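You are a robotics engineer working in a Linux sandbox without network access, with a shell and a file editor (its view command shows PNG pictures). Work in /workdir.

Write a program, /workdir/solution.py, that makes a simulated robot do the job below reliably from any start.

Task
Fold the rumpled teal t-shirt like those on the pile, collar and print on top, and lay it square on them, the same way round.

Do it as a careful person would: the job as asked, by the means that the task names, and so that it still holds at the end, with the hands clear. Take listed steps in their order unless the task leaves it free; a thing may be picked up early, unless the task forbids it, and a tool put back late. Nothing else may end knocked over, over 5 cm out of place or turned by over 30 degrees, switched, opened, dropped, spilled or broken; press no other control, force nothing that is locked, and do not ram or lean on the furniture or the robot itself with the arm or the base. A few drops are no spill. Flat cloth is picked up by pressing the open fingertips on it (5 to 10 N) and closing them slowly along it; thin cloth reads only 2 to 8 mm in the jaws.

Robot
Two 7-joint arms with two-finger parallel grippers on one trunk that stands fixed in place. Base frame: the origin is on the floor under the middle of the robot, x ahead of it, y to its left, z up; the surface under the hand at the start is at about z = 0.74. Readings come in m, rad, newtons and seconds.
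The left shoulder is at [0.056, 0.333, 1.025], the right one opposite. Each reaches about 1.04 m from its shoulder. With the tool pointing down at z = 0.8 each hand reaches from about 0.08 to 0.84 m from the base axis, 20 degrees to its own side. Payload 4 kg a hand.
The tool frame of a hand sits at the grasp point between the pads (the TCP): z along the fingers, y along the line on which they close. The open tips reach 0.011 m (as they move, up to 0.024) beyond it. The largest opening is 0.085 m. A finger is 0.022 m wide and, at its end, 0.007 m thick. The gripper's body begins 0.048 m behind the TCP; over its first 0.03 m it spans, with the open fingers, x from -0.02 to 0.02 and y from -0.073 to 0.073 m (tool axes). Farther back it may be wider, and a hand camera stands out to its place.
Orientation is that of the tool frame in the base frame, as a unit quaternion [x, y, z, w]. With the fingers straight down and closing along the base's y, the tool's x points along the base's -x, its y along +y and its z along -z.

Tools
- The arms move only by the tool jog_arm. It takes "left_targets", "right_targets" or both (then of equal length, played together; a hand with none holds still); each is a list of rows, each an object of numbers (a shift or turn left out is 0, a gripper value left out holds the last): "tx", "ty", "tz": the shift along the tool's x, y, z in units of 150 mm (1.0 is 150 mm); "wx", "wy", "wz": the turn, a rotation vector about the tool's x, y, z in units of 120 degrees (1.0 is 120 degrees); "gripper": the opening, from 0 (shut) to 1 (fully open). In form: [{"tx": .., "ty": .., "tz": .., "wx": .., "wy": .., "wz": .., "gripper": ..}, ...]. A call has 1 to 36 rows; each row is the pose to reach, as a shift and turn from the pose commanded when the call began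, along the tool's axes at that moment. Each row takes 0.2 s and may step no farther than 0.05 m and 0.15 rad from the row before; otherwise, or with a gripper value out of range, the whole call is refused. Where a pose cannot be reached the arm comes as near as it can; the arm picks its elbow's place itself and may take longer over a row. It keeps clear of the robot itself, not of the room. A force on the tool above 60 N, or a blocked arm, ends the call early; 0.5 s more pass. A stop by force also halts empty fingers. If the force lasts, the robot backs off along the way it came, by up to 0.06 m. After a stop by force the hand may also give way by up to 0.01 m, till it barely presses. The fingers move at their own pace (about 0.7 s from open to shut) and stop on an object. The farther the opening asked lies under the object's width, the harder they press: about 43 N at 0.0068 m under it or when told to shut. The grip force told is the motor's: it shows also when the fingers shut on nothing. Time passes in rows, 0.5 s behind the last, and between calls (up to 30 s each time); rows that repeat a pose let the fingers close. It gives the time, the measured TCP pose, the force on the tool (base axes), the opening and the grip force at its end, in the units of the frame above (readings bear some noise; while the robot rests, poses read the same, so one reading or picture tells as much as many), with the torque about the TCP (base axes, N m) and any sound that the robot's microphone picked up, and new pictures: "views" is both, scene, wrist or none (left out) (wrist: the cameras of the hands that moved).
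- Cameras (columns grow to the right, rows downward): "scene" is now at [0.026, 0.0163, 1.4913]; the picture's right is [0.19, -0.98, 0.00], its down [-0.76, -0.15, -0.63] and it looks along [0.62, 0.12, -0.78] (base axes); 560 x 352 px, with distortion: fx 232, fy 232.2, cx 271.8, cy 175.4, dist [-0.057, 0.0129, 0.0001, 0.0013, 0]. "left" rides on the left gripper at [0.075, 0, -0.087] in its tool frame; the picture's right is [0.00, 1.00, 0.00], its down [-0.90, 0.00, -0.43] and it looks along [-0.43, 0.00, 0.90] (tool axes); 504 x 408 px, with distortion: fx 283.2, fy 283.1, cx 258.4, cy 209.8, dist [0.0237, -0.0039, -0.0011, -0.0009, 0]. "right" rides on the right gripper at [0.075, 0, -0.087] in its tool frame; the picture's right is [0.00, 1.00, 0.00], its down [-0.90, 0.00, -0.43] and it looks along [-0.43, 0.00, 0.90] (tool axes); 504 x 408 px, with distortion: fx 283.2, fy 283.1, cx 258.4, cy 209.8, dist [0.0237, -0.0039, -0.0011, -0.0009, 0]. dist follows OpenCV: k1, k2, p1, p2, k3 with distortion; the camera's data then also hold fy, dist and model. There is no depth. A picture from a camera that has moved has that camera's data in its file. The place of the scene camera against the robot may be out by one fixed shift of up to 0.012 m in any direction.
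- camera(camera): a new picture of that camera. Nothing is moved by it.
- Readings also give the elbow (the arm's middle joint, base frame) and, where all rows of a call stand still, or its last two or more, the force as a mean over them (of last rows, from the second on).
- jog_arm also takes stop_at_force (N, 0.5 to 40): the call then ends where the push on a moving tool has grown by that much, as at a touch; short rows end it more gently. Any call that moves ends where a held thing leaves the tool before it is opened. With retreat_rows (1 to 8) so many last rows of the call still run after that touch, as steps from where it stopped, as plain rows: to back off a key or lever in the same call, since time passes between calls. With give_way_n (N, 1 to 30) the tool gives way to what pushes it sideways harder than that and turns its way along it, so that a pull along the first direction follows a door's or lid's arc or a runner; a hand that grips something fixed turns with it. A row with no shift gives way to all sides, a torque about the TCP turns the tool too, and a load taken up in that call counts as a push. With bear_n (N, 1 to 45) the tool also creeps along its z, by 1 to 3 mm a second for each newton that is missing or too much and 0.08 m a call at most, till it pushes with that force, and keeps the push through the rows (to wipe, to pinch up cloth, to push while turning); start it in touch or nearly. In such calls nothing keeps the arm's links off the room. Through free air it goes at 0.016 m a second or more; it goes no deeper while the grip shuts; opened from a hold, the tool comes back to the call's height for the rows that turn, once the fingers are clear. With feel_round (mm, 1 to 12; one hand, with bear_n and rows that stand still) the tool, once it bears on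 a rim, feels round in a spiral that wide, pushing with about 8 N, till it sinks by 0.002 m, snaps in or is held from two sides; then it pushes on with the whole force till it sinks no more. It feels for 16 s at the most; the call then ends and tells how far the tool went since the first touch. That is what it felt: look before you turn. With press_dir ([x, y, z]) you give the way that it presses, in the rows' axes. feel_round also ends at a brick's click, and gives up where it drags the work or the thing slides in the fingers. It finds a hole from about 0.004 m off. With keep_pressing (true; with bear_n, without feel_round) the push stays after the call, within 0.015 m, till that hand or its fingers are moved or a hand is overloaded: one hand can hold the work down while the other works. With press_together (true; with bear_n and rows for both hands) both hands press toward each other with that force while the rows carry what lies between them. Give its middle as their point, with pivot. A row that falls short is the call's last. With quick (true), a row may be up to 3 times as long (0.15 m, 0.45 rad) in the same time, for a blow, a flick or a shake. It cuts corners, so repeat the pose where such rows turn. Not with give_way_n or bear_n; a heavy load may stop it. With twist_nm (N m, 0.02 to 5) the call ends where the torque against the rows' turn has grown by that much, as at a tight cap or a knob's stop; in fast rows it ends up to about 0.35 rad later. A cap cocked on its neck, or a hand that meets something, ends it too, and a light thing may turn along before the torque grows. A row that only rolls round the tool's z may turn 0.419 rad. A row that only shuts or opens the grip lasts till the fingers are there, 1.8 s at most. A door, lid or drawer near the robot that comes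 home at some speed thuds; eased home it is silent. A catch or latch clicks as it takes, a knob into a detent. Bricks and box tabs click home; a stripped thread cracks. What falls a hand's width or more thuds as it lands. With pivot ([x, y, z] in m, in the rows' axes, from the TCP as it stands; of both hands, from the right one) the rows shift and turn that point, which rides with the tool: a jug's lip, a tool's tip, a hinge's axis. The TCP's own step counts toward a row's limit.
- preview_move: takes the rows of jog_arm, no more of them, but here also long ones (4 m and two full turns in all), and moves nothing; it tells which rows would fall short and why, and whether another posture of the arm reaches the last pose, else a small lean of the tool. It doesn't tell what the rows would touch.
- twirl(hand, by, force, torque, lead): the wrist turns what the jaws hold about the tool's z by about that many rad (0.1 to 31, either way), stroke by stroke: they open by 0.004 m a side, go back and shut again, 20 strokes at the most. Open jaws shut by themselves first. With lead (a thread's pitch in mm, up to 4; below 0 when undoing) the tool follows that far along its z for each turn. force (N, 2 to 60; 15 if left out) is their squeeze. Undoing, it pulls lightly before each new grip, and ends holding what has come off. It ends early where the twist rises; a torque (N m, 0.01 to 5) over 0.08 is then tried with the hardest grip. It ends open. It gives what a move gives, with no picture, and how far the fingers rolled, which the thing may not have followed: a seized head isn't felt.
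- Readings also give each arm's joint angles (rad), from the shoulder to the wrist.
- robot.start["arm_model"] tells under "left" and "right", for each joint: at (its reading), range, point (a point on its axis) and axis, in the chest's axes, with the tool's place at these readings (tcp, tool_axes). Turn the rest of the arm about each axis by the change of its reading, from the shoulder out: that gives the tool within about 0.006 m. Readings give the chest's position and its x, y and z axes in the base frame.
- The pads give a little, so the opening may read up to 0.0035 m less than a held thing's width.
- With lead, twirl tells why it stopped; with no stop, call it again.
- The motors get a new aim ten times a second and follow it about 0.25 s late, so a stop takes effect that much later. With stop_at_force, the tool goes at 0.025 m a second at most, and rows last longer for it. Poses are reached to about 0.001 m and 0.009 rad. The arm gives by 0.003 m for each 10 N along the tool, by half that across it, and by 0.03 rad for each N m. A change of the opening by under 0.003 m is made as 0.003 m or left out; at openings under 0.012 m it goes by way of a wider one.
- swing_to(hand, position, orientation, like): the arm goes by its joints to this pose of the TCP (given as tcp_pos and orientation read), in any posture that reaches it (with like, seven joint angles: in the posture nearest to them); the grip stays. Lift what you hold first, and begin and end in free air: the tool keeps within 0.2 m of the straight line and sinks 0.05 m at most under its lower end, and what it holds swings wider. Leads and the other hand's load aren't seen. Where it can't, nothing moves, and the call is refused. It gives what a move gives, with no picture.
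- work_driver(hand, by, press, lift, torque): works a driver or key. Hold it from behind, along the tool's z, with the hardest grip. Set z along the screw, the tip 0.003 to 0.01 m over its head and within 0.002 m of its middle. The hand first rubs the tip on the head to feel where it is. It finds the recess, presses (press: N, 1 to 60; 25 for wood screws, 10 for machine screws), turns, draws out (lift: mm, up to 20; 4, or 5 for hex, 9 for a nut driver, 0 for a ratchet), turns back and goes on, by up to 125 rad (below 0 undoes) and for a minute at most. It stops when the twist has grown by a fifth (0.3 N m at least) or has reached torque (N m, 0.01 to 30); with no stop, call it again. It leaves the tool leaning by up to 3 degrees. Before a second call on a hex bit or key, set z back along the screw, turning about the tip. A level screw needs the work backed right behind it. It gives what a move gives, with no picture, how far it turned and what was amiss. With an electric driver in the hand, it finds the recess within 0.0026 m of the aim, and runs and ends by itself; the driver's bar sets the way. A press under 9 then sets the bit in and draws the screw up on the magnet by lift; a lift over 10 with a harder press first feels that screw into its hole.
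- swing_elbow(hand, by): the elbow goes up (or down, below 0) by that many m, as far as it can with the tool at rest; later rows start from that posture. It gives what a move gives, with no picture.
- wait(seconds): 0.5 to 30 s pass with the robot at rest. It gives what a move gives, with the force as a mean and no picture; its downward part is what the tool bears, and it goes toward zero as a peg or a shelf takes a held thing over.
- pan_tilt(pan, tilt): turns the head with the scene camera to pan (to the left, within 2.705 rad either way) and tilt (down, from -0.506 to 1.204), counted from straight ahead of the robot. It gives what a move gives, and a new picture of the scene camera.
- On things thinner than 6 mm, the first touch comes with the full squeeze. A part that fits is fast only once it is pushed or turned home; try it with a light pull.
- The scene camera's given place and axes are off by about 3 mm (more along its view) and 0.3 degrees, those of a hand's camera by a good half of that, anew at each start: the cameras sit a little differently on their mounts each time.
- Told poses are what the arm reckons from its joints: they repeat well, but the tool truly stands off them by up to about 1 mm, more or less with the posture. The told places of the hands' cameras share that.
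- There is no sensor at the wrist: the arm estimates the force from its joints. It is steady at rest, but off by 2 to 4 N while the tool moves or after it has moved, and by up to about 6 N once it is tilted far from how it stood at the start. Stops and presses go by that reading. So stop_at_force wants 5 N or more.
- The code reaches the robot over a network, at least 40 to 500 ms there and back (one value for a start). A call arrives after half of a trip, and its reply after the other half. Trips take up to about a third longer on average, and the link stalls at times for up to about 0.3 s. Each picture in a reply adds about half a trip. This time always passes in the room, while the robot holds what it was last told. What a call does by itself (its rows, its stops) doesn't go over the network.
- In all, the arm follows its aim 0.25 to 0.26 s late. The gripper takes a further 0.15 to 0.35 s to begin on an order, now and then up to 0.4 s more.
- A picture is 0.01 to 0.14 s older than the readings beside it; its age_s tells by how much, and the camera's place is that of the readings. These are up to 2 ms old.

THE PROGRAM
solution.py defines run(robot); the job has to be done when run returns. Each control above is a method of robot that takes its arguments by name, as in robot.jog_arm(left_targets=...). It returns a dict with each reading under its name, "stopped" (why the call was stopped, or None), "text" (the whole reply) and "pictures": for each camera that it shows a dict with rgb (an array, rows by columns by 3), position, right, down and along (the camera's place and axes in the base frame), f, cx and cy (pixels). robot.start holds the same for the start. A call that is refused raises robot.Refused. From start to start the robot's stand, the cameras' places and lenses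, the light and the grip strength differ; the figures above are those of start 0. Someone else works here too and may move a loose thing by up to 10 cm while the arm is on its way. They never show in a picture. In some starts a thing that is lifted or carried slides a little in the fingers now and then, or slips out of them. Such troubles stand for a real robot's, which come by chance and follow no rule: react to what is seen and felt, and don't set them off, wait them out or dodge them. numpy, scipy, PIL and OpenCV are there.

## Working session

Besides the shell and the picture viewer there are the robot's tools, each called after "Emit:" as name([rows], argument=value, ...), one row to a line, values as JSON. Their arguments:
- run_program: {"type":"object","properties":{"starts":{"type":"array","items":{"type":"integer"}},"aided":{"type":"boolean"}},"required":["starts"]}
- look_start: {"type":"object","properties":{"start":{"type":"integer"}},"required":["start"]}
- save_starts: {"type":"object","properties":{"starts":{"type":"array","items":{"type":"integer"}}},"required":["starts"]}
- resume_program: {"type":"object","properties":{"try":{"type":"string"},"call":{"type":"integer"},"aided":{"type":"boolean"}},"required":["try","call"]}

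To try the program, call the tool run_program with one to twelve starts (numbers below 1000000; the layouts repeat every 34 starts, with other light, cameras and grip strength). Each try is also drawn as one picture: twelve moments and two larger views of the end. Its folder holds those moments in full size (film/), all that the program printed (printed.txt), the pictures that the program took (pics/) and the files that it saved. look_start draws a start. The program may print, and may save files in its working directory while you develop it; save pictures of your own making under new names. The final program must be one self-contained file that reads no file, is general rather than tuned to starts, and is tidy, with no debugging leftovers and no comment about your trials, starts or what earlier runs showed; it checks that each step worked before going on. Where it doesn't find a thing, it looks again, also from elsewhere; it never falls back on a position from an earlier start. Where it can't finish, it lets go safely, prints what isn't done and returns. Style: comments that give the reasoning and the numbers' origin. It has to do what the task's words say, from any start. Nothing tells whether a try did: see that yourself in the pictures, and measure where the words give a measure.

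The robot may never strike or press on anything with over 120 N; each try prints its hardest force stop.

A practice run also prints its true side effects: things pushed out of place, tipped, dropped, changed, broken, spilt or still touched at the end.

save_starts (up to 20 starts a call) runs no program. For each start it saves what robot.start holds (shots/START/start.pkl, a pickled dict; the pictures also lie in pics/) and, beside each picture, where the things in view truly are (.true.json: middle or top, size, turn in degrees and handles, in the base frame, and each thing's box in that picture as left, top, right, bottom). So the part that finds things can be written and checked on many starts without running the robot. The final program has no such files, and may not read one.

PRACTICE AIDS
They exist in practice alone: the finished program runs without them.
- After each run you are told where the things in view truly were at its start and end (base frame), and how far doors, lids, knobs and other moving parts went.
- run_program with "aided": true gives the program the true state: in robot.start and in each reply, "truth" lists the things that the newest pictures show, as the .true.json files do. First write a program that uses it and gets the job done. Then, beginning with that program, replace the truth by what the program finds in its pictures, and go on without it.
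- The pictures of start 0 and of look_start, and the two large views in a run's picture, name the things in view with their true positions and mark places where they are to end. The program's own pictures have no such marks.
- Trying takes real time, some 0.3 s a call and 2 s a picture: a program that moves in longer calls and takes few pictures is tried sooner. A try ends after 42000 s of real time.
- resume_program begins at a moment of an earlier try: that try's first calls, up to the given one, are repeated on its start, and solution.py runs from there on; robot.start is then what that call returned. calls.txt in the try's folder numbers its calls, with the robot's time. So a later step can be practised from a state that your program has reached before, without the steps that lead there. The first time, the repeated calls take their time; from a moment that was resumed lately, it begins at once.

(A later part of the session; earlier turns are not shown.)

View /workdir/dev/t1.png

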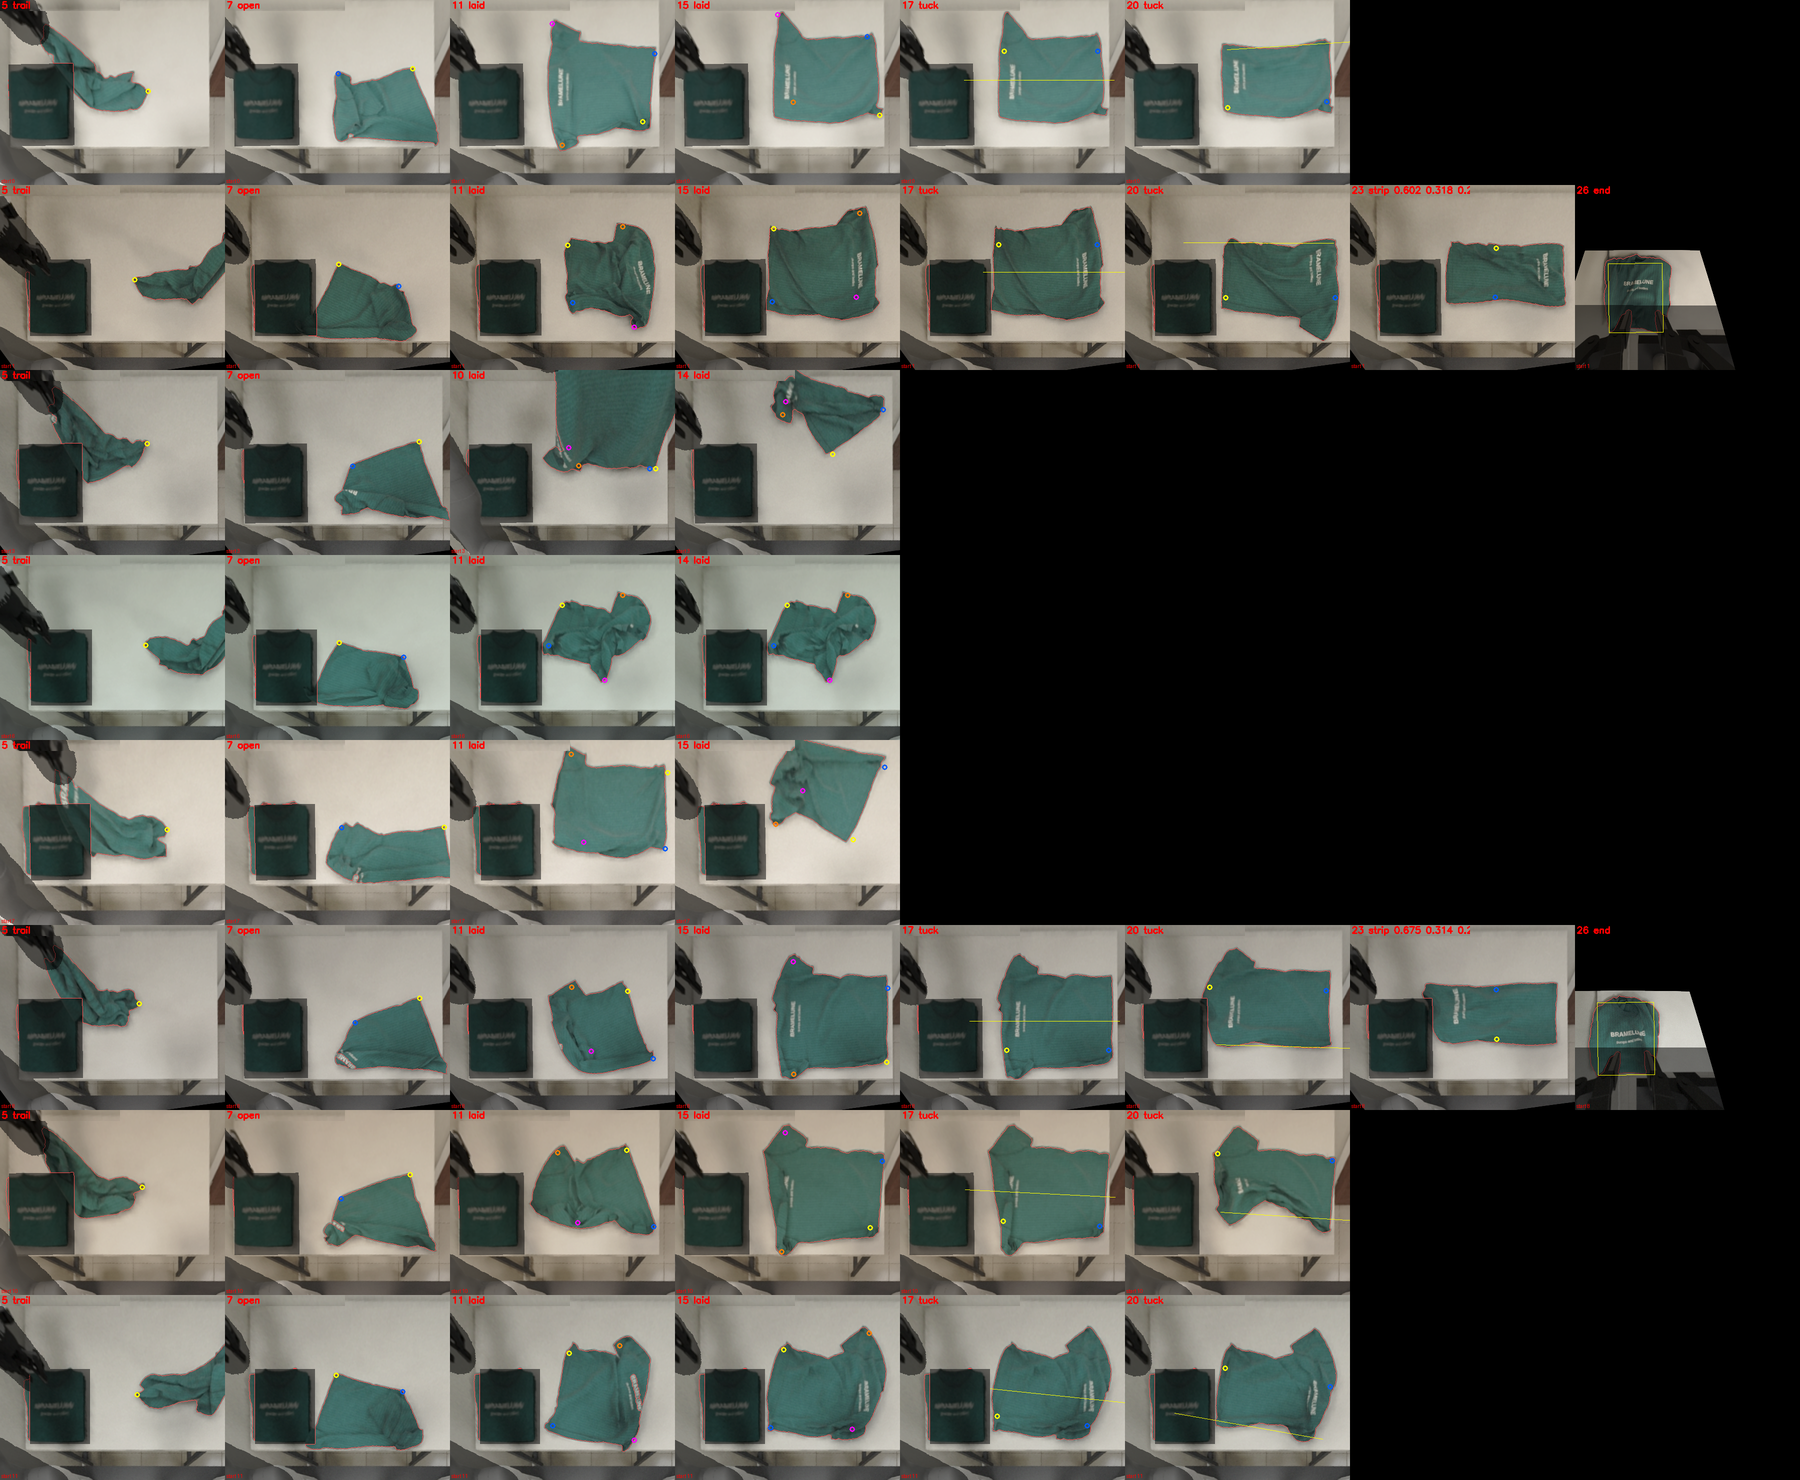

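View /workdir/dev/t.png

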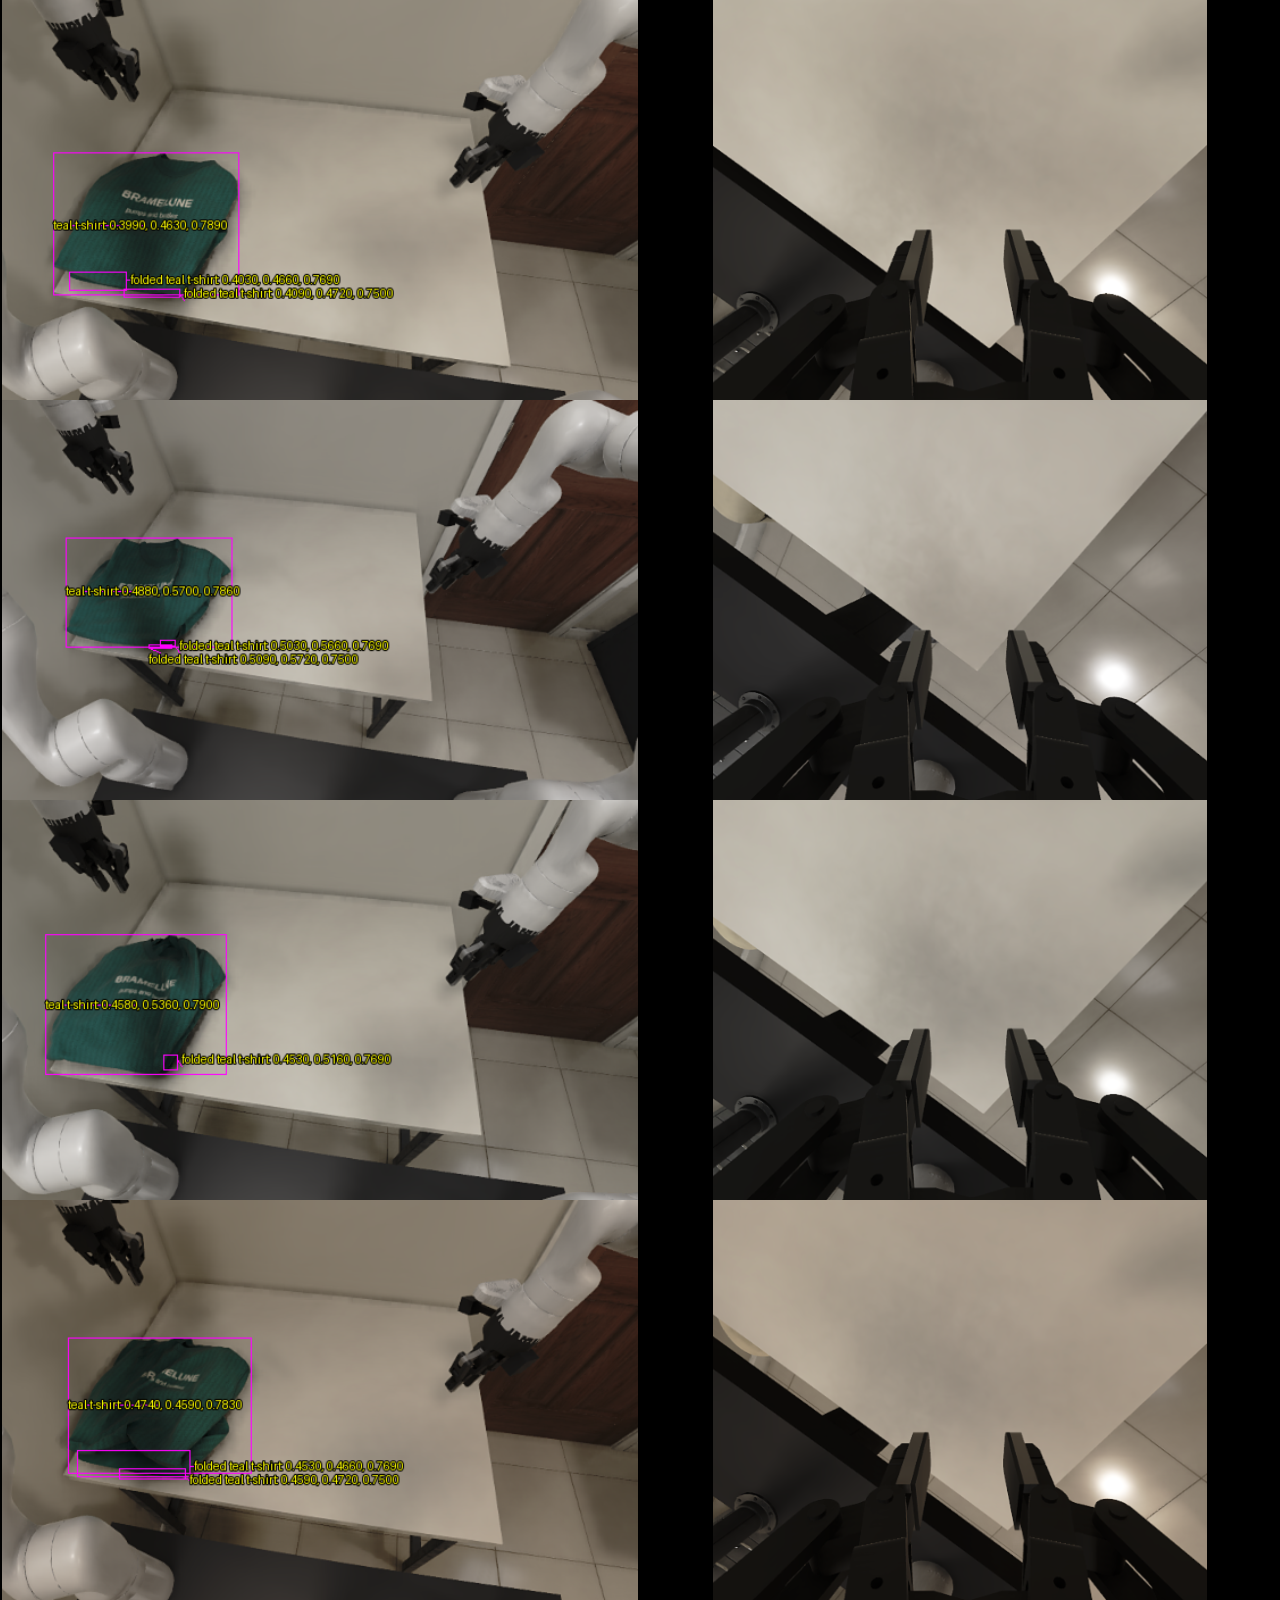

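```bash
cd /workdir/dev && grep -v "  q " ../runs/009_start5/log.txt | sed -n '/== collar/,$p' | cut -c1-215; ls ../runs/009_start5/pics | grep png | tr '\n' ' '
```

```text
== collar
[56.2|1251] L[0.549, 0.388, 1.009] F[-1, 0, -1] o6.7 R[0.42, -0.399, 0.96] F[1, -1, -1] o45.4 
      truth [[0.657, 0.081, 0.754], [0.583, 0.128, 0.742], [0.575, 0.319, 0.779], [0.559, 0.234, 0.781]] neck [0.542, 0.395, 0.941] top 1.037 open 0.14
[60.3|1671] L[0.549, 0.388, 1.009] F[-1, 0, 0] o6.7 R[0.628, 0.111, 0.857] F[0, -1, -2] o45.4 
      truth [[0.657, 0.081, 0.754], [0.583, 0.128, 0.742], [0.575, 0.319, 0.779], [0.559, 0.234, 0.781]] neck [0.542, 0.395, 0.941] top 1.037 open 0.14
[62.7|1870] L[0.549, 0.388, 1.009] F[-2, 0, 0] o6.7 R[0.648, 0.103, 0.747] F[2, -1, -2] o45.4 
      truth [[0.653, 0.08, 0.753], [0.583, 0.128, 0.742], [0.575, 0.319, 0.779], [0.559, 0.234, 0.781]] neck [0.542, 0.395, 0.941] top 1.037 open 0.14
[65.5|2069] L[0.549, 0.388, 1.009] F[-1, 0, 0] o6.7 R[0.648, 0.102, 0.74] F[0, 0, 1] o4.5 
      truth [[0.655, 0.079, 0.751], [0.583, 0.128, 0.742], [0.575, 0.319, 0.78], [0.56, 0.234, 0.781]] neck [0.542, 0.395, 0.941] top 1.037 open 0.14
[69.5|2265] L[0.767, 0.474, 1.219] F[-1, -1, 0] o6.7 R[0.885, 0.031, 1.222] F[0, 1, -2] o4.5 
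      truth [[0.89, 0.022, 1.246], [0.867, 0.181, 0.815], [0.819, 0.393, 1.001], [0.761, 0.42, 0.944]] neck [0.779, 0.474, 1.156] top 1.257 open 0.11
[72.6|2409] L[0.758, 0.506, 1.219] F[1, -1, 0] o6.7 R[0.894, -0.002, 1.221] F[3, 1, -4] o4.5 stopped in row 9 (left hand): the force on the tool changed by as much as was asked; the commanded pose now lies on the ro
      truth [[0.898, -0.009, 1.245], [0.866, 0.174, 0.832], [0.803, 0.424, 0.994], [0.76, 0.415, 0.943]] neck [0.769, 0.508, 1.156] top 1.256 open 0.11
[74.5|2500] L[0.761, 0.502, 1.219] F[0, -1, 3] o6.7 R[0.893, 0.006, 1.221] F[1, 1, -4] o4.5 
      truth [[0.897, -0.002, 1.245], [0.866, 0.178, 0.827], [0.805, 0.43, 0.993], [0.761, 0.421, 0.941]] neck [0.77, 0.506, 1.156] top 1.256 open 0.11
[79.1|2709] L[0.296, 0.378, 0.799] F[1, 1, 1] o6.7 R[0.429, -0.119, 0.8] F[2, -1, -1] o4.5 
      truth [[0.453, -0.119, 0.811], [0.743, 0.106, 0.742], [0.533, 0.344, 0.751], [0.542, 0.338, 0.741]] neck [0.335, 0.396, 0.742] top 0.828 open 0.42
[83.1|2902] L[0.42, 0.421, 1.04] F[-1, 0, 1] o46.4 R[0.43, -0.119, 0.8] F[1, -2, -1] o4.5 
      truth [[0.453, -0.119, 0.811], [0.743, 0.106, 0.742], [0.532, 0.339, 0.752], [0.542, 0.334, 0.741]] neck [0.336, 0.395, 0.745] top 0.828 open 0.44
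[86.5|3065] L[0.718, 0.127, 0.859] F[0, 0, 0] o46.4 R[0.43, -0.119, 0.8] F[1, -2, 0] o4.5 
      truth [[0.453, -0.119, 0.811], [0.743, 0.106, 0.742], [0.532, 0.339, 0.752], [0.542, 0.334, 0.741]] neck [0.336, 0.395, 0.745] top 0.828 open 0.44
[89.8|3223] L[0.718, 0.111, 0.745] F[0, -1, 0] o44.5 R[0.43, -0.119, 0.8] F[0, -3, -1] o4.5 
      truth [[0.453, -0.119, 0.811], [0.744, 0.105, 0.742], [0.532, 0.339, 0.752], [0.542, 0.334, 0.741]] neck [0.336, 0.395, 0.745] top 0.827 open 0.44
[92.6|3358] L[0.719, 0.111, 0.741] F[-1, -1, 5] o2.6 R[0.43, -0.119, 0.8] F[0, -3, -1] o4.5 
      truth [[0.453, -0.119, 0.811], [0.742, 0.104, 0.754], [0.533, 0.337, 0.753], [0.542, 0.332, 0.741]] neck [0.336, 0.395, 0.745] top 0.828 open 0.43
[96.9|3562] L[0.617, 0.26, 1.368] F[0, 0, 0] o2.6 R[0.621, -0.08, 1.368] F[3, 0, -3] o4.5 
      truth [[0.633, -0.086, 1.391], [0.629, 0.26, 1.392], [0.565, 0.321, 0.824], [0.566, -0.112, 0.837]] neck [0.644, 0.086, 0.742] top 1.392 open 0.12
[100.9|3704] L[0.616, 0.314, 1.368] F[-1, -5, 0] o2.6 R[0.62, -0.135, 1.37] F[1, 4, -1] o4.5 stopped in row 14 (left hand): the force on the tool changed by as much as was asked; the commanded pose now lies on the r
      truth [[0.632, -0.138, 1.392], [0.628, 0.313, 1.392], [0.567, 0.311, 0.819], [0.547, -0.133, 0.84]] neck [0.64, 0.076, 0.742] top 1.392 open 0.1
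[102.1|3746] L[0.62, 0.309, 1.367] F[1, -4, 0] o2.6 R[0.621, -0.129, 1.369] F[1, 3, -2] o4.5 
      truth [[0.633, -0.133, 1.392], [0.633, 0.308, 1.392], [0.572, 0.317, 0.818], [0.551, -0.137, 0.839]] neck [0.639, 0.076, 0.742] top 1.392 open 0.1
[104.8|3846] L[0.314, 0.308, 1.339] F[0, -2, -1] o2.6 R[0.313, -0.129, 1.339] F[1, 2, -2] o4.5 
      truth [[0.332, -0.132, 1.356], [0.33, 0.307, 1.361], [0.224, 0.3, 0.797], [0.203, -0.131, 0.824]] neck [0.341, 0.066, 0.742] top 1.361 open 0.13
[110.2|4063] L[0.913, 0.315, 0.76] F[-1, -5, 2] o2.6 R[0.912, -0.133, 0.759] F[0, 4, -4] o4.5 
      truth [[0.927, -0.135, 0.779], [0.93, 0.314, 0.781], [0.377, 0.355, 0.755], [0.369, -0.115, 0.755]] neck [0.273, 0.109, 0.719] top 0.781 open 0.88
[116.0|4170] L[0.419, 0.425, 1.041] F[-2, 2, 0] o46.7 R[0.419, -0.424, 1.042] F[2, 0, -1] o44.5 
      truth [[0.923, -0.119, 0.757], [0.946, 0.33, 0.75], [0.376, 0.356, 0.755], [0.377, -0.114, 0.755]] neck [0.274, 0.108, 0.722] top 0.772 open 0.9
== flat
[120.6|4183] L[0.313, -0.014, 0.876] F[0, 1, 0] o46.7 R[0.807, -0.069, 0.879] F[1, 0, -2] o44.5 
      truth [[0.923, -0.119, 0.757], [0.946, 0.33, 0.75], [0.376, 0.356, 0.755], [0.377, -0.114, 0.755]] neck [0.274, 0.108, 0.722] top 0.772 open 0.9
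[124.2|4223] L[0.315, -0.035, 0.746] F[0, 0, 0] o44.2 R[0.91, -0.046, 0.753] F[2, 1, 4] o44.8 
      truth [[0.93, -0.115, 0.748], [0.946, 0.33, 0.75], [0.376, 0.356, 0.755], [0.376, -0.113, 0.755]] neck [0.274, 0.108, 0.722] top 0.767 open 0.9
[127.8|4360] L[0.316, -0.036, 0.742] F[-3, -1, 6] o4.8 R[0.911, -0.043, 0.748] F[2, 1, 7] o3.8 
      truth [[0.928, -0.094, 0.742], [0.943, 0.327, 0.749], [0.37, 0.35, 0.755], [0.376, -0.104, 0.755]] neck [0.27, 0.094, 0.734] top 0.764 open 0.88
[133.9|4608] L[0.97, 0.393, 1.26] F[-1, -1, 1] o4.5 R[0.968, -0.223, 1.26] F[2, 2, -3] o3.8 
      truth [[0.983, -0.241, 1.211], [1.001, -0.229, 0.9], [1.004, 0.308, 0.773], [0.958, 0.291, 1.073]] neck [0.983, 0.429, 1.137] top 1.268 open 0.13
[140.4|4850] L[0.455, 0.398, 0.759] F[-2, -1, 1] o3.8 R[0.453, -0.219, 0.761] F[2, 0, -1] o3.8 
      truth [[0.474, -0.238, 0.753], [0.823, -0.231, 0.742], [0.943, 0.309, 0.744], [0.552, 0.267, 0.741]] neck [0.585, 0.423, 0.759] top 0.788 open 0.76
[147.5|4955] L[0.422, 0.42, 1.039] F[-1, -1, 0] o46.7 R[0.419, -0.418, 1.04] F[2, 0, -1] o44.2 
      truth [[0.475, -0.238, 0.752], [0.823, -0.231, 0.742], [0.943, 0.309, 0.744], [0.552, 0.267, 0.741]] neck [0.587, 0.425, 0.758] top 0.787 open 0.77
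[152.1|4968] L[0.728, 0.416, 0.881] F[-1, -1, 0] o46.7 R[0.713, -0.189, 0.879] F[1, -1, -1] o44.2 
      truth [[0.475, -0.238, 0.752], [0.823, -0.231, 0.742], [0.943, 0.309, 0.744], [0.552, 0.267, 0.741]] neck [0.587, 0.425, 0.758] top 0.787 open 0.77
[156.4|5039] L[0.748, 0.4, 0.746] F[-2, 1, 1] o44.2 R[0.723, -0.208, 0.746] F[0, -1, -2] o44.2 
      truth [[0.475, -0.238, 0.752], [0.823, -0.231, 0.742], [0.943, 0.309, 0.744], [0.552, 0.267, 0.741]] neck [0.587, 0.425, 0.758] top 0.787 open 0.77
[159.2|5177] L[0.749, 0.4, 0.742] F[-1, -1, 5] o3.5 R[0.724, -0.207, 0.742] F[1, 1, 3] o3.5 
      truth [[0.482, -0.241, 0.742], [0.807, -0.232, 0.743], [0.931, 0.324, 0.744], [0.556, 0.264, 0.741]] neck [0.602, 0.426, 0.754] top 0.782 open 0.75
[163.1|5358] L[0.53, 0.416, 0.978] F[-1, 1, -1] o3.5 R[0.505, -0.215, 0.981] F[2, 1, -2] o3.5 
      truth [[0.479, -0.241, 0.744], [0.513, -0.222, 0.887], [0.536, 0.333, 0.798], [0.557, 0.262, 0.741]] neck [0.537, 0.43, 0.821] top 0.999 open 0.22
[167.0|5511] L[0.765, 0.411, 0.758] F[-1, -2, 1] o3.5 R[0.739, -0.219, 0.759] F[0, 1, -3] o3.5 
      truth [[0.517, -0.243, 0.742], [0.657, -0.222, 0.742], [0.597, 0.334, 0.744], [0.567, 0.261, 0.741]] neck [0.614, 0.426, 0.753] top 0.777 open 0.57
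[173.3|5610] L[0.42, 0.421, 1.039] F[-1, 0, 1] o46.7 R[0.422, -0.42, 1.041] F[3, -2, -2] o44.2 
      truth [[0.521, -0.241, 0.742], [0.659, -0.216, 0.742], [0.597, 0.334, 0.744], [0.568, 0.262, 0.741]] neck [0.615, 0.426, 0.753] top 0.773 open 0.59
== strip
[179.6|5630] L[0.481, 0.083, 0.878] F[-1, 1, 0] o46.7 R[0.709, 0.059, 0.879] F[0, -1, -2] o44.2 
      truth [[0.521, -0.241, 0.742], [0.659, -0.216, 0.742], [0.597, 0.334, 0.744], [0.568, 0.262, 0.741]] neck [0.615, 0.426, 0.753] top 0.773 open 0.59
[183.0|5681] L[0.485, 0.08, 0.747] F[-1, 2, 1] o43.5 R[0.757, 0.078, 0.75] F[1, 0, 4] o44.2 
      truth [[0.522, -0.24, 0.742], [0.66, -0.214, 0.742], [0.597, 0.333, 0.744], [0.568, 0.261, 0.741]] neck [0.615, 0.426, 0.753] top 0.773 open 0.59
[186.7|5850] L[0.486, 0.08, 0.743] F[-1, 0, 8] o9.0 R[0.756, 0.08, 0.747] F[1, 2, 7] o2.6 
      truth [[0.529, -0.22, 0.742], [0.667, -0.192, 0.742], [0.589, 0.322, 0.743], [0.565, 0.249, 0.741]] neck [0.602, 0.419, 0.745] top 0.768 open 0.56
[193.4|6126] L[0.679, 0.704, 1.154] F[0, -1, 2] o3.2 R[0.685, 0.428, 1.155] F[2, -1, 0] o2.6 
      truth [[0.639, 0.737, 0.852], [0.612, 0.392, 0.857], [0.683, 0.42, 0.832], [0.671, 0.683, 0.893]] neck [0.7, 0.611, 0.797] top 1.172 open 0.13
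[198.3|6296] L[0.323, 0.696, 0.797] F[3, 1, 3] o3.2 R[0.33, 0.424, 0.798] F[2, -2, -1] o2.6 
      truth [[0.541, 0.736, 0.745], [0.549, 0.434, 0.782], [0.645, 0.426, 0.776], [0.564, 0.683, 0.782]] neck [0.683, 0.619, 0.783] top 0.831 open 0.37
[201.4|6386] L[0.323, 0.697, 0.917] F[0, 0, -1] o35.2 R[0.33, 0.423, 0.917] F[2, -1, -4] o35.2 
      truth [[0.541, 0.736, 0.745], [0.549, 0.434, 0.781], [0.645, 0.425, 0.776], [0.564, 0.683, 0.782]] neck [0.683, 0.618, 0.782] top 0.829 open 0.38
[206.7|6401] L[0.561, 0.532, 1.072] F[-1, 1, 1] o35.2 R[0.45, -0.2, 0.989] F[1, -1, 0] o35.2 
      truth [[0.541, 0.736, 0.745], [0.549, 0.434, 0.781], [0.645, 0.425, 0.776], [0.564, 0.683, 0.782]] neck [0.683, 0.618, 0.782] top 0.829 open 0.38
== end
000_left.png 000_right.png 000_scene.png 005_scene.png 006_scene.png 011_left.png 011_right.png 013_left.png 013_right.png 014_scene.png 015_left.png 015_right.png 016_left.png 016_scene.png 018_left.png 020_scene.png 021_right.png 021_scene.png 023_right.png 025_scene.png 027_scene.png 028_scene.png 029_scene.png 030_left.png 030_scene.png 032_left.png 034_scene.png 036_scene.png 037_scene.png 038_scene.png 039_scene.png 040_left.png 040_right.png 040_scene.png 042_left.png 042_right.png 044_left.png 044_right.png 044_scene.png 045_scene.png 046_scene.png 047_left.png 047_right.png 047_scene.png 049_left.png 049_right.png 050_left.png 050_right.png 050_scene.png 051_scene.png 052_scene.png 053_left.png 053_right.png 053_scene.png 055_left.png 055_right.png 056_left.png 056_right.png 056_scene.png 057_left.png 057_right.png 057_scene.png 059_left.png 059_right.png 059_scene.png 
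```

```bash
cd /workdir; ls; ls dev; wc -l dev/*.py; cat dev/core.py
```

```text
dev
pics
runs
shots
solution.py
start0
cal.py
cam.py
cloth.py
core.py
dbg.py
e1.py
e2.py
e3.py
elb.py
heaps.pkl
j.py
j2.py
jit.py
kin.py
lib0.py
m0.png
m1.png
m2.png
mkheap.py
mock.py
offc.py
p1.py
p2.py
p3.py
p4.py
p5.py
p6.py
run.py
sh.py
t.png
t1.png
var.py
work.py
x1.py
x2.py
x3.py
    23 dev/cal.py
    37 dev/cam.py
   213 dev/cloth.py
   292 dev/core.py
    28 dev/dbg.py
    15 dev/e1.py
    32 dev/e2.py
    60 dev/e3.py
    15 dev/elb.py
     8 dev/j.py
     4 dev/j2.py
   159 dev/jit.py
    25 dev/kin.py
    85 dev/lib0.py
    19 dev/mkheap.py
   229 dev/mock.py
    14 dev/offc.py
    12 dev/p1.py
    18 dev/p2.py
    16 dev/p3.py
    13 dev/p4.py
    12 dev/p5.py
    20 dev/p6.py
    27 dev/run.py
    21 dev/sh.py
     1 dev/var.py
   522 dev/work.py
    15 dev/x1.py
    54 dev/x2.py
    64 dev/x3.py
  2053 total
import math

import cv2
import numpy as np
from scipy import ndimage
from scipy.spatial.transform import Rotation

HANDS = ("left", "right")
SIDE = {"left": 1, "right": -1}
OTHER = {"left": "right", "right": "left"}
SHOULDER = {h: np.array([0.056, 0.333 * SIDE[h], 1.025]) for h in HANDS}
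UPPER_ARM, FOREARM, HAND = 0.421, 0.314, 0.3095   # between the joints of the arm model
SHUT_TIP = 0.0247                                 # shut fingertips beyond the TCP
FULL_OPEN = 0.085
PINCH_OPEN = 0.045


class Upset(Exception):
    """A step did not go as planned; the work is taken up again from a new look."""


def unit(v):
    v = np.asarray(v, float)
    return v / max(np.linalg.norm(v), 1e-9)


def heading(v):
    return math.atan2(v[1], v[0])


def along(angle):
    return np.array([math.cos(angle), math.sin(angle)])


def wrap(angle, period=2 * math.pi):
    return (angle + period / 2) % period - period / 2


def turn(rotvec):
    return Rotation.from_rotvec(rotvec).as_matrix()


# ---------------------------------------------------------------- moving

def tip_length(opening):
    """How far the tips stand beyond the TCP: they swing on links 0.057 m long."""
    return 0.011 + 0.0571 * (math.sqrt(1 - ((opening / 2 - 0.0051) / 0.0571) ** 2) - 0.7556)


def comfortable(arm, fingers, radial):
    """Whether an arm from shoulder to wrist, elbow up, is short of its stretch, its fold and its
    wrist's stop (which lies at 2.04 rad)."""
    span = np.linalg.norm(arm)
    if not 0.28 < span < 0.71:
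        return False
    dip = math.acos((span ** 2 + FOREARM ** 2 - UPPER_ARM ** 2) / (2 * span * FOREARM))
    rise = math.atan2(arm[2], arm[:2] @ radial) - dip
    return np.append(radial * math.cos(rise), math.sin(rise)) @ fingers > math.cos(1.85)


def tool_pose(hand, spot):
    """The TCP pose for a spot: (fingertips x, y, z, heading of the hand camera, opening,
    lean toward x, lean toward y). The hand leans further where the arm needs it."""
    tips, length = spot[:3], tip_length(spot[4])
    axes = turn([spot[6], -spot[5], 0]) @ turn([0, 0, spot[3]]) @ np.diag([1., -1., -1.])
    out = tips - SHOULDER[hand]
    radial = unit(out[:2])
    hinge = np.array([radial[1], -radial[0], 0])
    most = math.atan2(out[:2] @ radial, -out[2]) - math.atan2(axes[:2, 2] @ radial, -axes[2, 2])
    if np.linalg.norm(out - axes[:, 2] * (HAND + length)) <= 0.28:
        most = -0.6

    def fits(angle):
        fingers = turn(hinge * angle) @ axes[:, 2]
        return comfortable(out - fingers * (HAND + length), fingers, radial)

    if not fits(0):
        low, high = 0., most
        for angle in np.linspace(0, most, 16)[1:]:
            if fits(angle):
                high = angle
                break
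            low = angle
        for _ in range(5):
            middle = (low + high) / 2
            low, high = (low, middle) if fits(middle) else (middle, high)
        axes = turn(hinge * high) @ axes
    return tips - axes[:, 2] * length, axes


def to(xy=None, z=None, yaw=None, grip=None, lean=None):
    """A waypoint; what is left out stays as it was."""
    xy = (None, None) if xy is None else xy
    lean = (None, None) if lean is None else lean
    return np.array([xy[0], xy[1], z, yaw, grip, lean[0], lean[1]], float)


class Arms:
    """Turns waypoints of the fingertips into the rows of jog_arm."""

    def __init__(self, robot):
        self.robot = robot
        self.read = dict(robot.start)
        self.aim = {h: self.measured(h) for h in HANDS}
        self.spot = {}

    def measured(self, hand):
        return (np.array(self.read[hand + "_tcp_pos"], float),
                Rotation.from_quat(self.read[hand + "_orientation"]).as_matrix())

    def tips(self, hand):
        tcp, axes = self.measured(hand)
        return tcp + axes[:, 2] * tip_length(self.opening(hand))

    def opening(self, hand):
        return min(FULL_OPEN, max(0., self.read[hand + "_opening"]))

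    def take(self, reply):
        self.read.update(reply)
        trace(self, reply)
        return reply

    def swing(self, hand, spot):
        """Go by the joints into the elbow-up posture whose wrist has room to roll both ways."""
        tcp, axes = tool_pose(hand, spot)
        self.take(self.robot.swing_to(hand=hand, position=tcp.tolist(),
                                      orientation=Rotation.from_matrix(axes).as_quat().tolist(),
                                      like=[0, 0.3, 0, 1.6, 0, 1.25, 0]))
        self.aim[hand], self.spot[hand] = (tcp, axes), spot

    def route(self, ways, pace):
        """The spots of the rows, for hands that pass their waypoints together."""
        rows, here = [], {h: self.spot[h] for h in ways}
        for leg in zip(*ways.values()):
            goal = {h: np.where(np.isnan(w), here[h], w) for h, w in zip(ways, leg)}
            far = max(max(np.linalg.norm((goal[h] - here[h])[:3]), 0.4 * np.abs(goal[h] - here[h])[3:].max())
                      for h in ways)
            shares = np.linspace(0, 1, 2 + int(far / 0.02))
            spots = lambda share: {h: here[h] + (goal[h] - here[h]) * share for h in ways}
            poses = [{h: tool_pose(h, s) for h, s in spots(share).items()} for share in shares]
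            cost = np.cumsum([0] + [max(max(gap(a[h], b[h], pace) for h in ways), 1e-6)
                                    for a, b in zip(poses, poses[1:])])
            count = math.ceil(cost[-1])
            rows += [spots(np.interp(cost[-1] * k / count, cost, shares)) for k in range(1, count + 1)]
            here = goal
        return rows

    def move(self, ways, pace=0.046, views=None, **how):
        """Play waypoints, {hand: [to(...), ...]}. Returns the last reply."""
        rows, last = [], dict(self.aim)
        for spots in self.route(ways, pace):
            poses = {h: tool_pose(h, s) for h, s in spots.items()}
            parts = math.ceil(max(gap(last[h], poses[h], 0.049, 0.148) for h in ways) + 1e-9)
            rows += [{h: (blend(last[h], poses[h], k / parts), spots[h]) for h in ways}
                     for k in range(1, parts + 1)]
            last = poses
        return self.play(rows, views, **how)

    def squeeze(self, hands):
        """Press with 7 N, the middle of what picks up cloth, and shut the fingers slowly meanwhile."""
        shares = V.get("shares", (1, 0.8, 0.6, 0.4, 0.2, 0))
        rows = []
        for k, share in enumerate(shares):
            spots = {h: self.spot[h] * [1, 1, 1, 1, share, 1, 1] - [0, 0, V.get("sink", 0) * min(1, (k + 1) / 2), 0, 0, 0, 0] for h in hands}
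            for s in spots.values():
                s[:2] += along(s[3]) * V.get("wiggle", 0) * (-1) ** k
            rows.append({h: (tool_pose(h, s), s) for h, s in spots.items()})
        return self.play(rows, "wrist", **({} if V.get("sink") else {"bear_n": V.get("bear", 7)}))

    def play(self, rows, views, **how):
        ways = rows[0]
        for first in range(0, len(rows), 36):
            part = rows[first:first + 36]
            call = {h + "_targets": [as_row(self.aim[h], row[h][0], row[h][1][4]) for row in part] for h in ways}
            if views and first + 36 >= len(rows):
                call["views"] = views
            reply = self.take(self.robot.jog_arm(**call, **how))
            for h in ways:
                self.aim[h], self.spot[h] = part[-1][h][0], part[-1][h][1].copy()
                if reply["stopped"] or "bear_n" in how or gap(self.aim[h], self.measured(h), 0.015, 0.08) > 1:
                    self.aim[h] = self.measured(h)
                    self.spot[h][:3] = self.tips(h)
            if reply["stopped"]:
                if "stop_at_force" in how and "as much as" in reply["stopped"]:
                    break
                raise Upset(reply["stopped"])
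        return reply


def gap(a, b, step, angle=0.138):
    """How many rows lie between two poses."""
    return max(np.linalg.norm(b[0] - a[0]) / step, Rotation.from_matrix(a[1].T @ b[1]).magnitude() / angle)


def blend(a, b, share):
    return a[0] + (b[0] - a[0]) * share, a[1] @ turn(Rotation.from_matrix(a[1].T @ b[1]).as_rotvec() * share)


def as_row(origin, pose, opening):
    shift = origin[1].T @ (pose[0] - origin[0]) / 0.15
    twist = Rotation.from_matrix(origin[1].T @ pose[1]).as_rotvec() / math.radians(120)
    values = [*shift, *twist, np.clip(opening / FULL_OPEN, 0, 1)]
    return dict(zip(("tx", "ty", "tz", "wx", "wy", "wz", "gripper"), map(float, values)))


# ---------------------------------------------------------------- seeing

CELL = 0.0025                                     # of the plan view; a scene pixel covers about 0.003 m
PLAN = np.stack(np.meshgrid(np.arange(0.05, 1.15, CELL), np.arange(-0.6, 0.85, CELL), indexing="ij"), -1)


def pixels(picture, points):
    """Where points of the base frame fall in a picture; far outside if out of its view."""
    ray = (points - np.asarray(picture["position"])) @ np.array(
        [picture["right"], picture["down"], picture["along"]]).T
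    depth = np.maximum(ray[..., 2], 1e-3)
    x, y = ray[..., 0] / depth, ray[..., 1] / depth
    k1, k2, p1, p2, k3 = picture["dist"]
    r2 = np.minimum(x * x + y * y, 3)
    radial = 1 + r2 * (k1 + r2 * (k2 + r2 * k3))
    u = picture["f"] * (x * radial + 2 * p1 * x * y + p2 * (r2 + 2 * x * x)) + picture["cx"]
    v = picture["fy"] * (y * radial + p1 * (r2 + 2 * y * y) + 2 * p2 * x * y) + picture["cy"]
    return np.clip(np.stack([u, v], -1), -3000, 3000).astype(np.float32)


def disc(radius):
    return cv2.getStructuringElement(cv2.MORPH_ELLIPSE, (2 * round(radius) + 1,) * 2)


def morph(mask, kind, metres):
    return cv2.morphologyEx(mask.astype(np.uint8), kind, disc(metres / CELL)) > 0


def teal_pixels(rgb):
    """Against the pale table and walls the cloth has about half as much red as green, and under
    0.6 of their brightness; shadows and the black fingers keep the table's hue."""
    rgb = cv2.GaussianBlur(rgb.astype(np.float32), (0, 0), 0.7)
    bright = rgb.sum(2)
    rgb = rgb / np.median(rgb[bright > 0.7 * np.percentile(bright, 97)], 0)
    soft = cv2.GaussianBlur(rgb, (0, 0), 1.0)
    core = soft[..., 0] + 0.015 < 0.4 * (soft[..., 1] + soft[..., 2])
    core = cv2.morphologyEx(core.astype(np.uint8), cv2.MORPH_OPEN, disc(1))
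    return (cv2.dilate(core, disc(2)) > 0) & (rgb[..., 0] < 0.52)


class View:
    """A picture laid out on the level plane at height z: cloth, print and what can be seen."""

    def __init__(self, picture, z, hidden=None):
        self.picture = picture
        self.where = pixels(picture, z if np.ndim(z) else np.dstack([PLAN, np.full(PLAN.shape[:2], z)]))
        teal = self.lay_out(teal_pixels(picture["rgb"]))
        self.seen = self.lay_out(np.ones(picture["rgb"].shape[:2]) if hidden is None else ~hidden)
        # The print's strokes are under 0.015 m wide, so closing the cloth over them finds them.
        self.cloth = ndimage.binary_fill_holes(morph(teal, cv2.MORPH_CLOSE, 0.0075))
        self.print = morph(self.cloth, cv2.MORPH_ERODE, 0.005) & ~teal

    def lay_out(self, mask):
        return cv2.remap(mask.astype(np.float32), self.where, None, cv2.INTER_LINEAR) > 0.5


def largest(mask):
    labels, count = ndimage.label(mask)
    if not count:
        return mask
    return labels == 1 + np.argmax(np.bincount(labels.ravel())[1:])


def area(mask):
    return mask.sum() * CELL ** 2


def within(point, radius):
    return np.linalg.norm(PLAN - point, axis=-1) < radius


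def tip_of(mask, direction):
    """The outermost point of a mask along a direction, and the way its corner points."""
    points = PLAN[morph(mask, cv2.MORPH_OPEN, CELL)]
    if len(points) < 20:
        raise Upset("no cloth where a corner should be")
    reach = points @ unit(direction)
    outer = points[reach > reach.max() - 0.004]
    tip = outer[np.argmin(np.linalg.norm(outer - outer.mean(0), axis=1))]
    return tip, unit(tip - points[np.linalg.norm(points - tip, axis=1) < 0.05].mean(0))


def farthest(mask, middle):
    points = PLAN[morph(mask, cv2.MORPH_OPEN, CELL)]
    if len(points) < 20:
        raise Upset("no cloth where a corner should be")
    return points[np.argmax(np.linalg.norm(points - middle, axis=1))]
```

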